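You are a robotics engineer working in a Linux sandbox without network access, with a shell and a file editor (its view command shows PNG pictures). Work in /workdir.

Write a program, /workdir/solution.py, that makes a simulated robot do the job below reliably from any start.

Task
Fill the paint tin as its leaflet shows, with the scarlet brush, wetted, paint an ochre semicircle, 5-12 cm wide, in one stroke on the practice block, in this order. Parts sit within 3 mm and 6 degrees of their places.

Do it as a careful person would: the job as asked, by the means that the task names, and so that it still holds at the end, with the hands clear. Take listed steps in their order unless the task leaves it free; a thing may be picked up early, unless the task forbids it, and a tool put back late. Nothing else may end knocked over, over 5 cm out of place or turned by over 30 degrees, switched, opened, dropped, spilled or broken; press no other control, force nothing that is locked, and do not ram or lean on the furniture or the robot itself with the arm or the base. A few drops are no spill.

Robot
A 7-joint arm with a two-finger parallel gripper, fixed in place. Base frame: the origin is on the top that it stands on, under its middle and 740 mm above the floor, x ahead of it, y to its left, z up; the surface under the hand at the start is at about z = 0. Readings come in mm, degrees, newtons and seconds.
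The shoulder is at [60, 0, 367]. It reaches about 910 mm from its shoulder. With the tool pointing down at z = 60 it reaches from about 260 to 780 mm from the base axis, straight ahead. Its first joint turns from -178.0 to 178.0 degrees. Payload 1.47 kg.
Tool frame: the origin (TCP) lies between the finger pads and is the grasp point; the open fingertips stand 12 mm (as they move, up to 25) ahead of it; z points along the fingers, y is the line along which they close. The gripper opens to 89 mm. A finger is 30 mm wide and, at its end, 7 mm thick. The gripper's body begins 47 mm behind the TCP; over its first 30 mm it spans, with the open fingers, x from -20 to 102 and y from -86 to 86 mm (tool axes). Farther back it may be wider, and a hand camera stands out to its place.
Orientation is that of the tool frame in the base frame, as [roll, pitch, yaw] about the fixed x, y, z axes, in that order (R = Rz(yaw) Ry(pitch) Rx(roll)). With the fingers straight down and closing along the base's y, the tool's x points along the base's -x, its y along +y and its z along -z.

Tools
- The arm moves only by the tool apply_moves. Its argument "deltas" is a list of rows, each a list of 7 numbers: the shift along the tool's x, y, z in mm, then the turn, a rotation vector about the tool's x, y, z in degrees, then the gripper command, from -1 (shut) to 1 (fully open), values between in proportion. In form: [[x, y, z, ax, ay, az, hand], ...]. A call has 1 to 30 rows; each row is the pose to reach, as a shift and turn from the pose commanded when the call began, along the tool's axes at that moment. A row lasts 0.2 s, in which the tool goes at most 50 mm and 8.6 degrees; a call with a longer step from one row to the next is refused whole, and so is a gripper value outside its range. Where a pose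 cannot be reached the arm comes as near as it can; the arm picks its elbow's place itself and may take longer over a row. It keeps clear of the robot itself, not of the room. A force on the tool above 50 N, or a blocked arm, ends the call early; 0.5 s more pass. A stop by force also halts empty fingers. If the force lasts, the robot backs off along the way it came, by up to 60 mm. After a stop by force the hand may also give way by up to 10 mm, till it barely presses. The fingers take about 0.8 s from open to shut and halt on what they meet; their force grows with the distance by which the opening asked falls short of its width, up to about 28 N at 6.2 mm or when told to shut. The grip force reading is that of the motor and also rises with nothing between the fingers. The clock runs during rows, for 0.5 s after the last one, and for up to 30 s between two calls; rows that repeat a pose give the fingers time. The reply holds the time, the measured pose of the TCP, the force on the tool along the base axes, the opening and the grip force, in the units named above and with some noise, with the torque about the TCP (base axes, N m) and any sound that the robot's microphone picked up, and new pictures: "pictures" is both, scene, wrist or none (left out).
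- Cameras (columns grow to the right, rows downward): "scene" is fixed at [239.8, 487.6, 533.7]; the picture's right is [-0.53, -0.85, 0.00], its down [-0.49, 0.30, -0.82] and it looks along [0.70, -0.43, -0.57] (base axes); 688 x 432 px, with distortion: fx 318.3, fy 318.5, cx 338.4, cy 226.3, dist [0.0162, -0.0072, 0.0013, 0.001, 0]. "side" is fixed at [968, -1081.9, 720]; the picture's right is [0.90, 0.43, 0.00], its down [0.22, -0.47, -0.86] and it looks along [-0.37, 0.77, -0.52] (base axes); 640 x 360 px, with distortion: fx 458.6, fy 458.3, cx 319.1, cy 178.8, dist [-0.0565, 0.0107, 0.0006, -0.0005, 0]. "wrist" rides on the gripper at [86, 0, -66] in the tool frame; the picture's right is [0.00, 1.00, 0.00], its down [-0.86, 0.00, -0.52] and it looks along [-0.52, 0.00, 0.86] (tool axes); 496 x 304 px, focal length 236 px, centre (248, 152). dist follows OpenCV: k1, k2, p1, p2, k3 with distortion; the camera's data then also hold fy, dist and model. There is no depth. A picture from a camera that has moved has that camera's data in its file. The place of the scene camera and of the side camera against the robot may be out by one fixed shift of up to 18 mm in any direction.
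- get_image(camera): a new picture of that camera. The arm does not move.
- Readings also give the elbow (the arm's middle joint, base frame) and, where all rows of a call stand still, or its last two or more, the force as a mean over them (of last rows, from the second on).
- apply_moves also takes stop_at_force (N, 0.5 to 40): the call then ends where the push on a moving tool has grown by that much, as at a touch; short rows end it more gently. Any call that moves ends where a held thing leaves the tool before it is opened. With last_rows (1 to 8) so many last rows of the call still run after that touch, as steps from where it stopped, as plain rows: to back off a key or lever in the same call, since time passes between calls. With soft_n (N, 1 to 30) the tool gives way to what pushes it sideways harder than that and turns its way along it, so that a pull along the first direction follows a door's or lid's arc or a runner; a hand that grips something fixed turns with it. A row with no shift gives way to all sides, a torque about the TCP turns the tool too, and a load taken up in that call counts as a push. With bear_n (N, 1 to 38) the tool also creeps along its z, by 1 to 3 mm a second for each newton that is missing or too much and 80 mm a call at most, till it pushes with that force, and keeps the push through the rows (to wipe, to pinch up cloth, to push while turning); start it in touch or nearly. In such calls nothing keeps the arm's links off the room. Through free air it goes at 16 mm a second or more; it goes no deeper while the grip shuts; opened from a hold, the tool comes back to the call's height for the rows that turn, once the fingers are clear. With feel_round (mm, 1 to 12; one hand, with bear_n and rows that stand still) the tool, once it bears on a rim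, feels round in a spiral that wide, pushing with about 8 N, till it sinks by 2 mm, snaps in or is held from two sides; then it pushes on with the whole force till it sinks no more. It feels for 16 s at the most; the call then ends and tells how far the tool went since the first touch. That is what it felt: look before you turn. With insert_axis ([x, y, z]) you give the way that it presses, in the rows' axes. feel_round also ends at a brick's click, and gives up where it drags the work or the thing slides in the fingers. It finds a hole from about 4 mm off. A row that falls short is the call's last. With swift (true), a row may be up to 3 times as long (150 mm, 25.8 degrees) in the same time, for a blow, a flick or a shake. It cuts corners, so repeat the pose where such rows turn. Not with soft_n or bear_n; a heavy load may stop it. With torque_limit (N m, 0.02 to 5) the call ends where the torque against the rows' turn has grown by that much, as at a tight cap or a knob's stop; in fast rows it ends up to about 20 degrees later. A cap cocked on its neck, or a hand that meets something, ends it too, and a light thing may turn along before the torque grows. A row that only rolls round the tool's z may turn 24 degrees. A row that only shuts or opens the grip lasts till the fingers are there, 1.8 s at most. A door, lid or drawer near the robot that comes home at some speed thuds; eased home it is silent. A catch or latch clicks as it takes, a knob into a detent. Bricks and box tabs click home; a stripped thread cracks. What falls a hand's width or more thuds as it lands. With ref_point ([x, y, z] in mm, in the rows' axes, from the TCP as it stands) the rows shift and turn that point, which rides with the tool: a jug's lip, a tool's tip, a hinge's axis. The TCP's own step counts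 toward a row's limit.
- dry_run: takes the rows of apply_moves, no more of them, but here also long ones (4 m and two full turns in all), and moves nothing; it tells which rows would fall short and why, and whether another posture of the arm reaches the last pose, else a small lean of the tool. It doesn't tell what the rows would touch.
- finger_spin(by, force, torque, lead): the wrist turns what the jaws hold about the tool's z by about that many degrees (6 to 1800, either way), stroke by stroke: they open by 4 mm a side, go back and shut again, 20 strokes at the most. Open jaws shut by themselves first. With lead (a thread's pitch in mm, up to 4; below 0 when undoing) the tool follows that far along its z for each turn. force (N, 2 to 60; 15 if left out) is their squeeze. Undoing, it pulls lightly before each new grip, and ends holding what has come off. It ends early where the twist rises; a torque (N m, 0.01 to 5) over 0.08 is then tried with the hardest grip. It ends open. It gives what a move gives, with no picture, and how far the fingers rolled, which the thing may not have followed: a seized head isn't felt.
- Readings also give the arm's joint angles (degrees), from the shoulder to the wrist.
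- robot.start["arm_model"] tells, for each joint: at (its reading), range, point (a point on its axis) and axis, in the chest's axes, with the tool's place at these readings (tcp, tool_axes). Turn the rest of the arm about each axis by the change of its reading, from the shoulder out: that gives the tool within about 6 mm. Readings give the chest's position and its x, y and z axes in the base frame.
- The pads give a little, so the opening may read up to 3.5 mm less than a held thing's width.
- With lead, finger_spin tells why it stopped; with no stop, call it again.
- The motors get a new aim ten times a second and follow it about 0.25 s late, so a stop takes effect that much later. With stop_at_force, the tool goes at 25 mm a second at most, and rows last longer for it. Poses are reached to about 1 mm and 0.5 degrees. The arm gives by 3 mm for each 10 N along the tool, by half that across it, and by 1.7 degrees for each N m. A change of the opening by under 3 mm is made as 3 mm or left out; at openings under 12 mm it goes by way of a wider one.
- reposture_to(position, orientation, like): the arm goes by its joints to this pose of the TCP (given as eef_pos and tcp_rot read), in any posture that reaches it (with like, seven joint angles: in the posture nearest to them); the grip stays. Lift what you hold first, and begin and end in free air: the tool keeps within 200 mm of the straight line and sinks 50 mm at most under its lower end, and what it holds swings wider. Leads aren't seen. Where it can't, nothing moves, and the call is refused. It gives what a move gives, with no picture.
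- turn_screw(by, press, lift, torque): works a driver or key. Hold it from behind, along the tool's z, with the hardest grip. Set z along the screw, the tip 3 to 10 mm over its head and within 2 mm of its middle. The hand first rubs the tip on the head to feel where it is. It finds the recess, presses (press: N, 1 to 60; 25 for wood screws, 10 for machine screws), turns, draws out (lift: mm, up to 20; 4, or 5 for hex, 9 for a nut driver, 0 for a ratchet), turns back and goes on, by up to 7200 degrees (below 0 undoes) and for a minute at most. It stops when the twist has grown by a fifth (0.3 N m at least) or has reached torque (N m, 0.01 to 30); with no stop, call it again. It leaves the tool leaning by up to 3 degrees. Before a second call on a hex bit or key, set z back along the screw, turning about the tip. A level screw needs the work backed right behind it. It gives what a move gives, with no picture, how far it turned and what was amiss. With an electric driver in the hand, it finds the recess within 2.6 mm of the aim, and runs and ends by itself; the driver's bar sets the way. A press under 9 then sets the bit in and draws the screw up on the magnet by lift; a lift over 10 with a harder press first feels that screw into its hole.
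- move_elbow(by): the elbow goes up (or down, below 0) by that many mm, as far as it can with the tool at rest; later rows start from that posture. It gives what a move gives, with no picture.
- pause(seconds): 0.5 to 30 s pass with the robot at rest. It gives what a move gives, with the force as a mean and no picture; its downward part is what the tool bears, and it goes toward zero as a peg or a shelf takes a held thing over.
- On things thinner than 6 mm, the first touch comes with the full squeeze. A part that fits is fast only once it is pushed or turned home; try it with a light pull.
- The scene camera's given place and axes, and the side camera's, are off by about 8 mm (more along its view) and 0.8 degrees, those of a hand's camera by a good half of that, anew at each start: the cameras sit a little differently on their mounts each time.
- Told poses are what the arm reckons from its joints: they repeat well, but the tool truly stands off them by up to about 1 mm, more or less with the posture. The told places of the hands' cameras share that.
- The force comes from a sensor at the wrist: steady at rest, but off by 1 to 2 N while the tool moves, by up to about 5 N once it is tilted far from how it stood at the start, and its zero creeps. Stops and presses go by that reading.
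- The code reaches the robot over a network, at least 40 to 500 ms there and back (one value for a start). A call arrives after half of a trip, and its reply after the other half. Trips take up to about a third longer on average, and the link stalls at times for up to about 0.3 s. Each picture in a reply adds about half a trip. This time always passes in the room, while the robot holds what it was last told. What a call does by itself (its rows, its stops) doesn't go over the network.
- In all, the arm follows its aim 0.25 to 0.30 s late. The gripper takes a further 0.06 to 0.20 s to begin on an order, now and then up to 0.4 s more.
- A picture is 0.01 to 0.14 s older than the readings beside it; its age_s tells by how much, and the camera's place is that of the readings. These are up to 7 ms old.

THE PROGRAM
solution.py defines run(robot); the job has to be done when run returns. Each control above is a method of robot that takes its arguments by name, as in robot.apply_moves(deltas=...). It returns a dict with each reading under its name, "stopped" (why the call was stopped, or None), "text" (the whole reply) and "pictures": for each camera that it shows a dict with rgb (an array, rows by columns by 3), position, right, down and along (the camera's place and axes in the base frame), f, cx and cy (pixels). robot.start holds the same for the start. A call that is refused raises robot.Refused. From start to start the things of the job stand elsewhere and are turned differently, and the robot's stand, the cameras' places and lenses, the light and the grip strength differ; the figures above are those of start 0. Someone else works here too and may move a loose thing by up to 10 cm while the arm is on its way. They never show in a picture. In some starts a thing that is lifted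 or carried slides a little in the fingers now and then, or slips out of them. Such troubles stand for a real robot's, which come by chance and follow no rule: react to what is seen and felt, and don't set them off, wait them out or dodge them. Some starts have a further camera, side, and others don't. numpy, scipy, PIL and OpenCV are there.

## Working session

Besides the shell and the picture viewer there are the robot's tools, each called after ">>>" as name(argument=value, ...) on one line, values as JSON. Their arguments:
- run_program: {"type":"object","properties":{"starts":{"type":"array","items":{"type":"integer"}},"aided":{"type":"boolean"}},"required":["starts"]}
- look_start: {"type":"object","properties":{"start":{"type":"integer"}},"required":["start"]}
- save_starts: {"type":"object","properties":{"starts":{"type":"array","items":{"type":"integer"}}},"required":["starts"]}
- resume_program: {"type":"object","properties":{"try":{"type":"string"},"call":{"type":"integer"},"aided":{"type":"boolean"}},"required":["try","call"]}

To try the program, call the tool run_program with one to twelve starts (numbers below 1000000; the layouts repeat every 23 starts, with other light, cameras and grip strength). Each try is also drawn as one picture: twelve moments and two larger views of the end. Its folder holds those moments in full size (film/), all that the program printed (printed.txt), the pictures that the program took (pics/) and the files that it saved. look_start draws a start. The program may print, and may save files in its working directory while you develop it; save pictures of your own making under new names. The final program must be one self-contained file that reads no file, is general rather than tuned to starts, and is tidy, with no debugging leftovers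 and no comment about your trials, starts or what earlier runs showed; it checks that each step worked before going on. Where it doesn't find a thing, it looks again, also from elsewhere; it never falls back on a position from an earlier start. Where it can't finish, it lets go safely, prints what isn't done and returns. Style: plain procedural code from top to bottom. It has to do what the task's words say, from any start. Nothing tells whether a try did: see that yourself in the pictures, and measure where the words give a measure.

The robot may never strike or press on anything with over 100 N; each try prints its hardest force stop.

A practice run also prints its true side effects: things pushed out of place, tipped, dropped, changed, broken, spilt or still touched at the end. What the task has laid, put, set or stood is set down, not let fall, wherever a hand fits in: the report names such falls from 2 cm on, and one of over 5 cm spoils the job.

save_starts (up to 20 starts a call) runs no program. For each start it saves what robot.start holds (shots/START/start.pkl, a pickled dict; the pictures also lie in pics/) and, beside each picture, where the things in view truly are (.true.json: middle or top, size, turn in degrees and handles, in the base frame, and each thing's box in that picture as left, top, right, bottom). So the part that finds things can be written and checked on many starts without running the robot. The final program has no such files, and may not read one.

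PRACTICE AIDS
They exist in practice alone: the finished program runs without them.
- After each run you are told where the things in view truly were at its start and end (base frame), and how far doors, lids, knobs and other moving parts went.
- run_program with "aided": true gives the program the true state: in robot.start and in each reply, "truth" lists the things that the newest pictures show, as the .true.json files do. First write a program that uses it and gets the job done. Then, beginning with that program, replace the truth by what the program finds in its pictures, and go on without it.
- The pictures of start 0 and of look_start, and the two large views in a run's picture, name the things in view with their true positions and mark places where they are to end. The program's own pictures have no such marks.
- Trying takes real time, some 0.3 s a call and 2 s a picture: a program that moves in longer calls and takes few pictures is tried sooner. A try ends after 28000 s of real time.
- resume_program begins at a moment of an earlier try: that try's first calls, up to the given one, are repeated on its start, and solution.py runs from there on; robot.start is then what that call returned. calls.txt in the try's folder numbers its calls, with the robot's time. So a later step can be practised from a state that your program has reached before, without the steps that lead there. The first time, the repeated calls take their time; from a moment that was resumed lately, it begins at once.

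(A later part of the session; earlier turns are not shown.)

View /workdir/v/a.png

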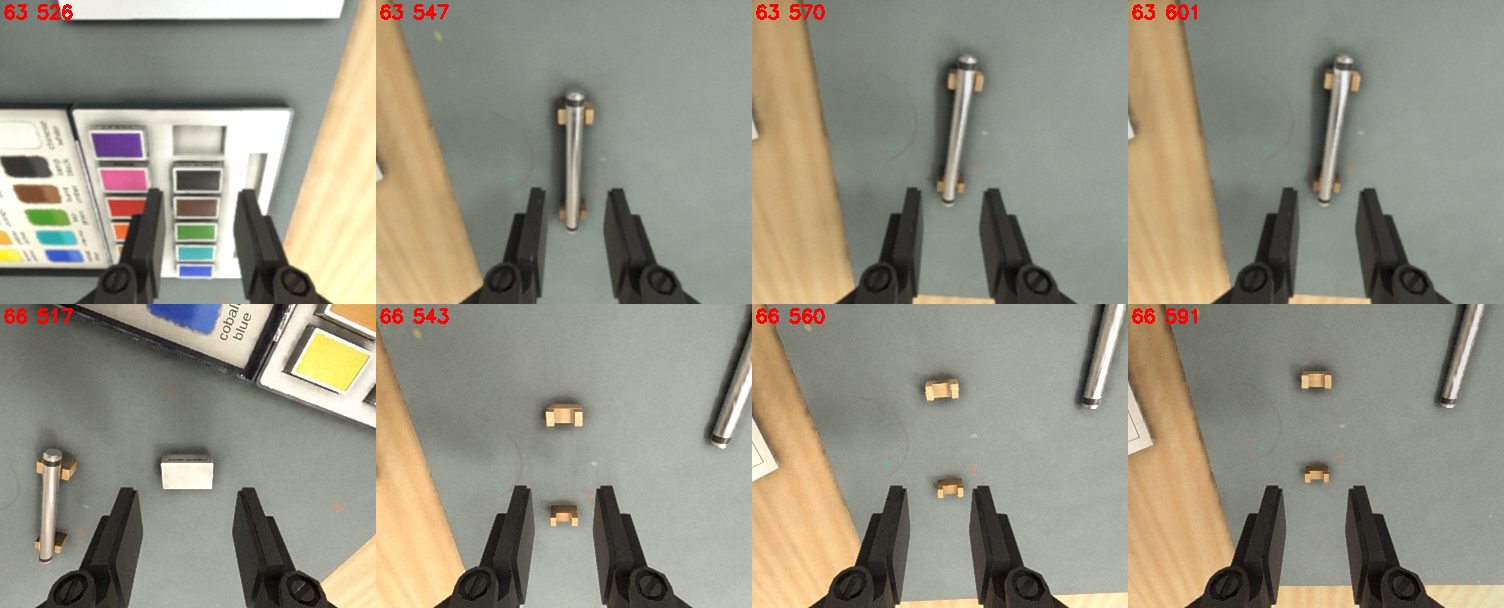

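```bash
cd /workdir; wc -l dev/p/*.py; cat dev/p/g_fill.py
```

```text
  120 dev/p/a_head.py
  286 dev/p/b_arm.py
  369 dev/p/c_cam.py
  243 dev/p/d_survey.py
  136 dev/p/e_pan.py
  174 dev/p/f_find.py
  444 dev/p/g_fill.py
  311 dev/p/h_paint.py
   62 dev/p/y_main.py
   40 dev/p/z_collect.py
 2185 total
# ---------------------------------------------------------------- taking and setting down

def lowest(R, gap, load=None):
    """How far below the TCP the hand and its load reach."""
    balls = hand_balls(gap) if load is None else np.r_[hand_balls(gap), load]
    return -float((balls[:, :3] @ R[2] - balls[:, 3]).min())


def plan_reach(p, R, gap, ignore=(), load=None, top=HOVER):
    """How to come down to a pose with the fingers at an opening, or None where the arm cannot."""
    ignore = (*ignore, "clutter")
    q = posture_for(p, R, gap, ignore)
    if q is not None:
        rise = max(top + lowest(R, gap, load) - p[2], 12)
        for way in (UP - R[2, 1] * R[:, 1], -R[:, 2]):
            lift = way * rise / way[2]
            hover = follow_poses(q, [(p + lift * t, R) for t in (0.1, 0.25, 0.5, 0.75, 1)], gap, ignore)
            if hover is not None and posture_room(hover, gap, (), load) > 2:
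                return {"tool": (p, R), "gap": gap, "lift": lift, "hover": hover, "load": load}
    return None


def hover_over(reach):
    """Go to the top of a reach with empty fingers, and take a picture there."""
    set_opening(reach["gap"])
    travel(reach["hover"])
    return look()


def take(reach, width):
    """Come down on a thing, shut the fingers on it and lift it."""
    p, R = reach["tool"]
    move_to(p + reach["lift"], R)
    S["way out"] = p + reach["lift"]
    if move_to(p, R, 5, stop_at_force=5):
        raise Trouble("the fingers met something on the way down")
    set_opening(0)
    if abs(opening() - width) > 2:
        set_opening(reach["gap"])
        raise Trouble("the fingers did not shut on the thing")
    S["load"], S["width"] = reach["load"], opening()
    withdraw(12)
    check_hold()


def check_hold():
    if opening() < S["width"] - 3:
        raise Trouble("the thing slipped out of the fingers")


def withdraw(step=20):
    if S["way out"] is not None:
        move_to(S["way out"], None, step)
        S["way out"] = None


def touch_down(p, R, force, beyond=4.0):
< truncated lines 145-169 >
...  for place in to_base(S["mat"], grid_points(np.arange(-360, 361, 20), np.arange(-280, 141, 20), (0,))):
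        above = np.array([[*place[:2], 18, clearance], [*place[:2], 140, 115]])
        if (320 < np.linalg.norm((place - S["shoulder"])[:2]) < 600
                and room_around(above, ("table", "mat", "clutter")) > 0
                and on_mat(place, clearance) == on_mat(place, -clearance)):
            places.append(place + UP * MAT_TOP * on_mat(place))
    return sorted(places, key=lambda place: np.linalg.norm(place - here) + np.linalg.norm(place - S["tin"][0]))


def set_aside(tilt, clearance=50):
    """Lay what is held on a free place, with the tool at a tilt: the place.

    Where it touches too high, something has come to lie there, and another place is tried.
    """
    load, gap, yaw = S["load"], opening() + 12, heading(tool_pose()[1][:, 1]) + 90
    middle, occupied = load[:, :3].mean(axis=0), []
    for place in free_places(clearance)[:60]:
        if any(np.linalg.norm(place - other) < clearance + 20 for other in occupied):
            continue
        reaches = []
        for R in (hand_down(yaw + more, tilt) for more in range(0, 360, 45)):
            p = place - R @ middle * [1, 1, 0] - UP * (load[:, :3] @ R[2] - load[:, 3]).min()
            reaches.append(plan_reach(p, R, gap, (), load))
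        if any(reaches):
            reach = min(filter(None, reaches), key=lambda option: effort(option["hover"]))
            carry_to(reach)
            if touch_down(*reach["tool"], 3, 8) < 6 or len(occupied) == 2:
                let_go(gap)
                return place
            occupied.append(place)
            withdraw()
    raise Trouble("no free place")


def recover():
    """After a step that failed: back off, and set down or let go of what is in the fingers."""
    try:
        command("pause", seconds=0.5)
        lost = S["load"] is not None and opening() < S["width"] - 3
        was_held, place = S["held"], tool_pose()[0]
        if lost:
            S["load"] = S["held"] = None
        withdraw()
        if S["held"] == "pan":
            examine(set_aside(S["laying tilt"]))
        elif S["held"] == "tube":
            lay_tube_aside()
        elif S["held"] == "brush":
            return_brush()
        else:
            set_opening(50)
            if lost and was_held == "pan":
                find_tin_again()
                look_round(place)
    except Trouble as trouble:
        print(f"While backing off: {trouble}")


def keep_trying(step, tries, *arguments):
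    """Repeat a step until it reports that it is done, or the same trouble keeps coming back."""
    troubles = []
    for _ in range(tries):
        try:
            if S["held"] is None and step(*arguments):
                return True
            if S["held"] is not None:
                recover()
        except Trouble as trouble:
            print(f"Trying again: {trouble}")
            recover()
            troubles.append(str(trouble))
            if troubles.count(troubles[-1]) == 6:
                break
    return False


# ---------------------------------------------------------------- filling the tin

def pan_width(side):
    return 2 * PAN[int(side % 180 == 0)]


def grip_on_pan(pose, grip):
    """The tool's pose on a pan.

    A grip is (side, tilt, skew, aside, depth). Side 0 or 180 takes the pan by its ends and 90 or 270
    by its long sides. With a skew the pads meet these faces at an angle, and set the pan straight as
    they shut. Aside and depth place the fingertips from the pan's middle, along the tool's x and z.
    """
    side, tilt, skew, aside, depth = grip
    R = pose[1] @ hand_down(side, tilt) @ about_x(skew)
    return pose[0] + R @ [aside, 0, depth - tip_ahead(pan_width(side))], R


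def plan_grip(pan, grip):
    tool, width = grip_on_pan(pan["pose"], grip), pan_width(grip[0])
    if any(np.linalg.norm(p - tool[0]) < 7 and R[:, 2] @ tool[1][:, 2] > 0.97 and abs(R[:, 1] @ tool[1][:, 1]) > 0.9
           for p, R in S["failed grips"]):
        return None
    corners = to_local(tool, to_base(pan["pose"], grid_points((-1, 1), (-1, 1), (-1, 1)) * PAN))
    for spare in (14, 7):
        reach = plan_reach(*tool, width + spare, (pan["box"],), np.c_[corners, np.zeros(8)])
        if reach is not None:
            return {**reach, "grip": grip, "cost": 0.1 * effort(reach["hover"]) + 3 * (spare < 10)}
    return None


def seating_grip(i, side):
    """The grip by the top of the ends in which a pan goes into its well, clear of its neighbours."""
    shift = 3 * ((i % 6 > 0 and i - 1 in S["seated"]) - (i % 6 < 5 and i + 1 in S["seated"]))
    return side, 0, 0, shift * (1 if side == 0 else -1), 5 - PAN[2]


def seating_tool(i, side):
    centre, R = well_pose(i)
    return grip_on_pan((centre - UP * S["tin"][0][2], R), seating_grip(i, side))


def plan_seating(i, side, load=None):
    return plan_reach(*seating_tool(i, side), 36, (), load)


def direct_plan(i, pan):
    """A grip in which a flat pan can go straight to its well, or None."""
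    if pan["colour"] == i and tilt_of(pan["pose"]) < 1:
        for side in ((180, 0) if i % 6 < 3 else (0, 180)):
            plans = [plan_grip(pan, (taken_from, *seating_grip(i, side)[1:])) for taken_from in (0, 180)]
            if any(plans) and plan_seating(i, side):
                return {**min(filter(None, plans), key=lambda plan: plan["cost"]), "laying tilt": 0, "side": side}
    return None


def deepest_grip(pan, *grip):
    """How deep the fingers can go round a pan before they meet something."""
    width, ignore = pan_width(grip[0]), (pan["box"], "clutter")
    for depth in np.arange(6, -10, -0.75):
        p, R = grip_on_pan(pan["pose"], (*grip, depth))
        if all(hand_room(p, R, gap, ignore) > 0.3 for gap in (width + 7, width)):
            return depth
    return -20


def ways_to_lay(side, tilt, upside_down):
    """The tool's tilts for laying down a pan held in a grip, each with a cost.

    A pan that is let go at a roll of up to 40 degrees falls flat. One that cannot be turned so far
    at once is put on its long side, to be taken again.
    """
    rolls = {} if upside_down else {0: 0, 15: 1.2, 30: 2.4, 40: 5}
    if side % 180 == 0:
        rolls.update({80: 31, 90: 30, 100: 31})
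    ways = [(wrap(tilt - sign * roll), cost) for roll, cost in rolls.items() for sign in (1, -1)]
    return [(laying, cost + 0.02 * abs(laying)) for laying, cost in ways if -45 <= laying <= 50]


def turning_grips(pan, side, tilt, skew):
    """The grips at one attitude that hold enough of a pan: (cost, grip, tilt for laying it down), best first."""
    down = -(pan["pose"][1] @ hand_down(side, tilt) @ about_x(skew))[2, 2]
    ways = ways_to_lay(side, tilt, tilt_of(pan["pose"]) > 135)
    if down < 0.4 or not ways:
        return []
    across, lost = pan_width(side + 90) / 2, pan_width(side) / 2 * np.sin(np.radians(abs(skew)))
    face = grid_points(np.arange(0.5 - across, across), (0,), np.arange(-5, 6)) @ hand_down(0, tilt)
    grips = []
    for aside in range(-16, 17, 4):
        free = deepest_grip(pan, side, tilt, skew, aside)
        for laying, cost in ways:
            up = hand_down(0, laying)[2]
            depth = min(free, (aside * up[0] - 15 * abs(up[0]) - (face @ up).min() - 1) / -up[2])
            area = np.sum(within(face[:, 0], face[:, 2], (aside, depth - lost - 8), (15, 8)))
            if area >= 15:
                grips.append((cost + 500 / area + 6 * (1 - down), (side, tilt, skew, aside, depth), laying))
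    return sorted(grips)


def turning_plan(pan):
    """A grip in which a pan that cannot go straight to its well can be laid down better, or None."""
    plans = []
    for skews in ((0,), (12, -12), (24, -24)):
        for side, tilt, skew in itertools.product(range(0, 360, 90), range(-180, 180, 10), skews):
            for cost, grip, laying in turning_grips(pan, side, tilt, skew)[:9:3]:
                plan = plan_grip(pan, grip)
                if plan is not None:
                    plans.append({**plan, "cost": plan["cost"] + cost + 0.5 * abs(skew), "laying tilt": laying})
                    break
        if any(plan["cost"] < 30 + 25 * (tilt_of(pan["pose"]) > 135) for plan in plans):
            break
    return min(plans, key=lambda plan: plan["cost"], default=None)


def take_pan(pan, plan):
    """Look at a pan once more and take it; False if it lies so differently that a new plan is due."""
    check_pan(pan, hover_over(plan))
    p, R = grip_on_pan(pan["pose"], plan["grip"])
    if np.linalg.norm(p - plan["tool"][0]) > 3.5 or np.linalg.norm(rotation_vector(R.T @ plan["tool"][1])) > 6:
        return False
    forget_pan(pan)
    S["laying tilt"] = plan["laying tilt"]
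    try:
        take({**plan, "tool": (p, R)}, pan_width(plan["grip"][0]))
    except Trouble:
        S["load"] = None
        S["failed grips"].append((p, R))
        set_opening(plan["gap"])
        withdraw()
        look_round(pan["pose"][0])
        raise
    S["held"] = "pan"
    return True


def lower_into_tin(pose_for, plan_for, play):
    """Carry what is held over its place in the tin and lower it until it is down at the right height."""
    for _ in range(2):
        carry_to(plan_for())
        if check_tin(look()):
            break
    else:
        raise Trouble("the tin could not be measured")
    p, R = pose_for()
    for offset in ((0, 0, 0), (2, 0, 0), (-2, 0, 0), (0, 2, 0), (0, -2, 0)):
        if touch_down(p + R @ offset * [1, 1, 0], R, 3.5) < play:
            return
        move_by(4 * UP)
    raise Trouble("it did not go into its place")


def sits_in_well(i, view):
    """Whether paint of the right colour shows squarely in a well; white paint has no outline to go by."""
    centre, R = well_pose(i)
    shifts = grid_points(np.arange(-5, 6), np.arange(-5, 6), (0,))
    best = shifts[pan_scores([view], centre + shifts, np.tile(R, (len(shifts), 1, 1)), 0.6)[:, 2].argmax()]
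    return colour_of([view], (centre, R)) == i and (i == WHITE or np.linalg.norm(best) < 3.1)


def note_seated(i):
    S["seated"].add(i)
    set_tin(S["tin"])
    return True


def fill_well(i):
    """One step towards having a pan in its well: True once it is there."""
    if pan_for(i) is None:
        search_for_pans(lambda: pan_for(i) is not None)
    pan = pan_for(i)
    if pan["colour"] == i and tilt_of(pan["pose"]) < 1 and np.linalg.norm(pan["pose"][0] - well_pose(i)[0]) < 2.5:
        forget_pan(pan)
        return note_seated(i)
    plan = direct_plan(i, pan) or turning_plan(pan)
    if plan is None:
        S["failed grips"].clear()
        forget_pan(pan)
        if pan["colour"] == i:
            examine(pan["pose"][0])
        raise Trouble("no way to grip the pan")
    if not take_pan(pan, plan):
        return False
    S["failed grips"].clear()
    if "side" not in plan:
        examine(set_aside(plan["laying tilt"]))
        return False
    lower_into_tin(lambda: seating_tool(i, plan["side"]), lambda: plan_seating(i, plan["side"], S["load"]), 3)
    let_go(36)
    view = look()
    check_tin(view)
    if sits_in_well(i, view) or sits_in_well(i, look_at(well_pose(i)[0], 165)):
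        return note_seated(i)
    examine(well_pose(i)[0])
    raise Trouble("the pan did not show as seated")


def measure_tube(view, guess, level):
    """The tube's pose and the height of its middle, from the dark bands at its ends; None if they don't show."""
    bands = []
    for side in (-1, 1):
        patch = level_grid(guess, (side * BAND - 12, -9), (side * BAND + 12, 9), level + TUBE_RADIUS, 0.25)[:, ::side]
        rgb, visible = seen_at(view, patch)
        shade = cv2.blur(rgb.mean(axis=2), (7, 25))
        inner, band, outer = shade[:, :-24], shade[:, 12:-12], shade[:, 24:]
        dip = np.minimum((inner + outer) / 2 - band, 3 * (outer - band)) * visible[:, 12:-12]
        if dip.max() < 18:
            return None
        innermost = np.argmax(dip.max(axis=0) > max(18, 0.5 * dip.max()) - 0.1)
        dip[:, innermost + 16:] = 0
        weight = np.maximum(dip - 0.75 * dip.max(), 0)[..., None]
        bands.append((patch[:, 12:-12] * weight).sum(axis=(0, 1)) / weight.sum())
    eye, run = view["pose"][0], bands[1] - bands[0]
    middle = eye + (np.mean(bands, axis=0) - eye) * 2 * BAND / np.linalg.norm(run)
    return flat_pose(*middle[:2], heading(run)), middle[2] - TUBE_RADIUS


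def note_tube(pose, level):
    set_thing("tube", pose)
    S["tube level"] = level


def grip_on_tube(pose, level, side, roll=0):
    floor = TRAY_TOP if on_tin(pose[0]) else max(levels_near(pose[0], 12))
    R = pose[1] @ about_x(roll) @ hand_down(side)
    return pose[0] * [1, 1, 0] + UP * max(level - 2, floor + 1.2) - R[:, 2] * tip_ahead(9), R


def plan_tube_grip(pose, level):
    for roll, gap in itertools.product((0, 20, -20), (30, 18)):
        plans = []
        for side in (0, 180):
            tool = grip_on_tube(pose, level, side, roll)
            axis = to_local(tool, to_base(pose, grid_points(np.linspace(-46, 46, 7), (0,), (level,))))
            reach = plan_reach(*tool, gap, ("tube",), np.c_[axis, [TUBE_RADIUS] * 7])
            plans += [] if reach is None else [{**reach, "side": side, "roll": roll}]
        if plans:
            return min(plans, key=lambda plan: effort(plan["hover"]))
    raise Trouble("no way to grip the tube")


def groove_pose():
    return to_base(S["tin"], [*GROOVE, 0]) * [1, 1, 0], S["tin"][1]


def lay_tube_aside():
    place = set_aside(0, 70)
    note_tube(flat_pose(*place[:2], heading(tool_pose()[1][:, 0])), place[2] + TUBE_RADIUS)


def stow_tube():
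    """One try at laying the tube in the groove: True once it lies there."""
    plan = plan_tube_grip(S["tube"], S["tube level"])
    seen = measure_tube(hover_over(plan), S["tube"], S["tube level"])
    if seen is None:
        view = find_again("tube", 170)
        note_tube(*(measure_tube(view, S["tube"], TUBE_LEVEL - 4) or (S["tube"], TUBE_LEVEL - 4)))
        return False
    note_tube(*seen)
    p, R = grip_on_tube(*seen, plan["side"], plan["roll"])
    if np.linalg.norm(p - plan["tool"][0]) > 4:
        return False
    drop_box("tube")
    take({**plan, "tool": (p, R)}, 2 * TUBE_RADIUS)
    S["held"] = "tube"

    def over_groove():
        return grip_on_tube(groove_pose(), GROOVE_LEVEL, side)

    side = 180 * (tool_pose()[1][:, 0] @ S["tin"][1][:, 0] < 0)
    if plan_reach(*over_groove(), 15, (), S["load"]) is None:
        side = 180 - side
    lower_into_tin(over_groove, lambda: plan_reach(*over_groove(), 15, (), S["load"]), 0.8)
    let_go(15)
    note_tube(groove_pose(), GROOVE_LEVEL)
    set_opening(40)
    return tube_in_groove(look())


def tube_in_groove(view):
    check_tin(view)
    seen = measure_tube(view, groove_pose(), GROOVE_LEVEL)
    if seen is None:
        raise Trouble("the tube does not show in the groove")
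    note_tube(*seen)
    return np.all(np.abs(to_local(groove_pose(), seen[0][0])[:2]) < (3, 2.2)) and seen[1] < GROOVE_LEVEL + 3
```

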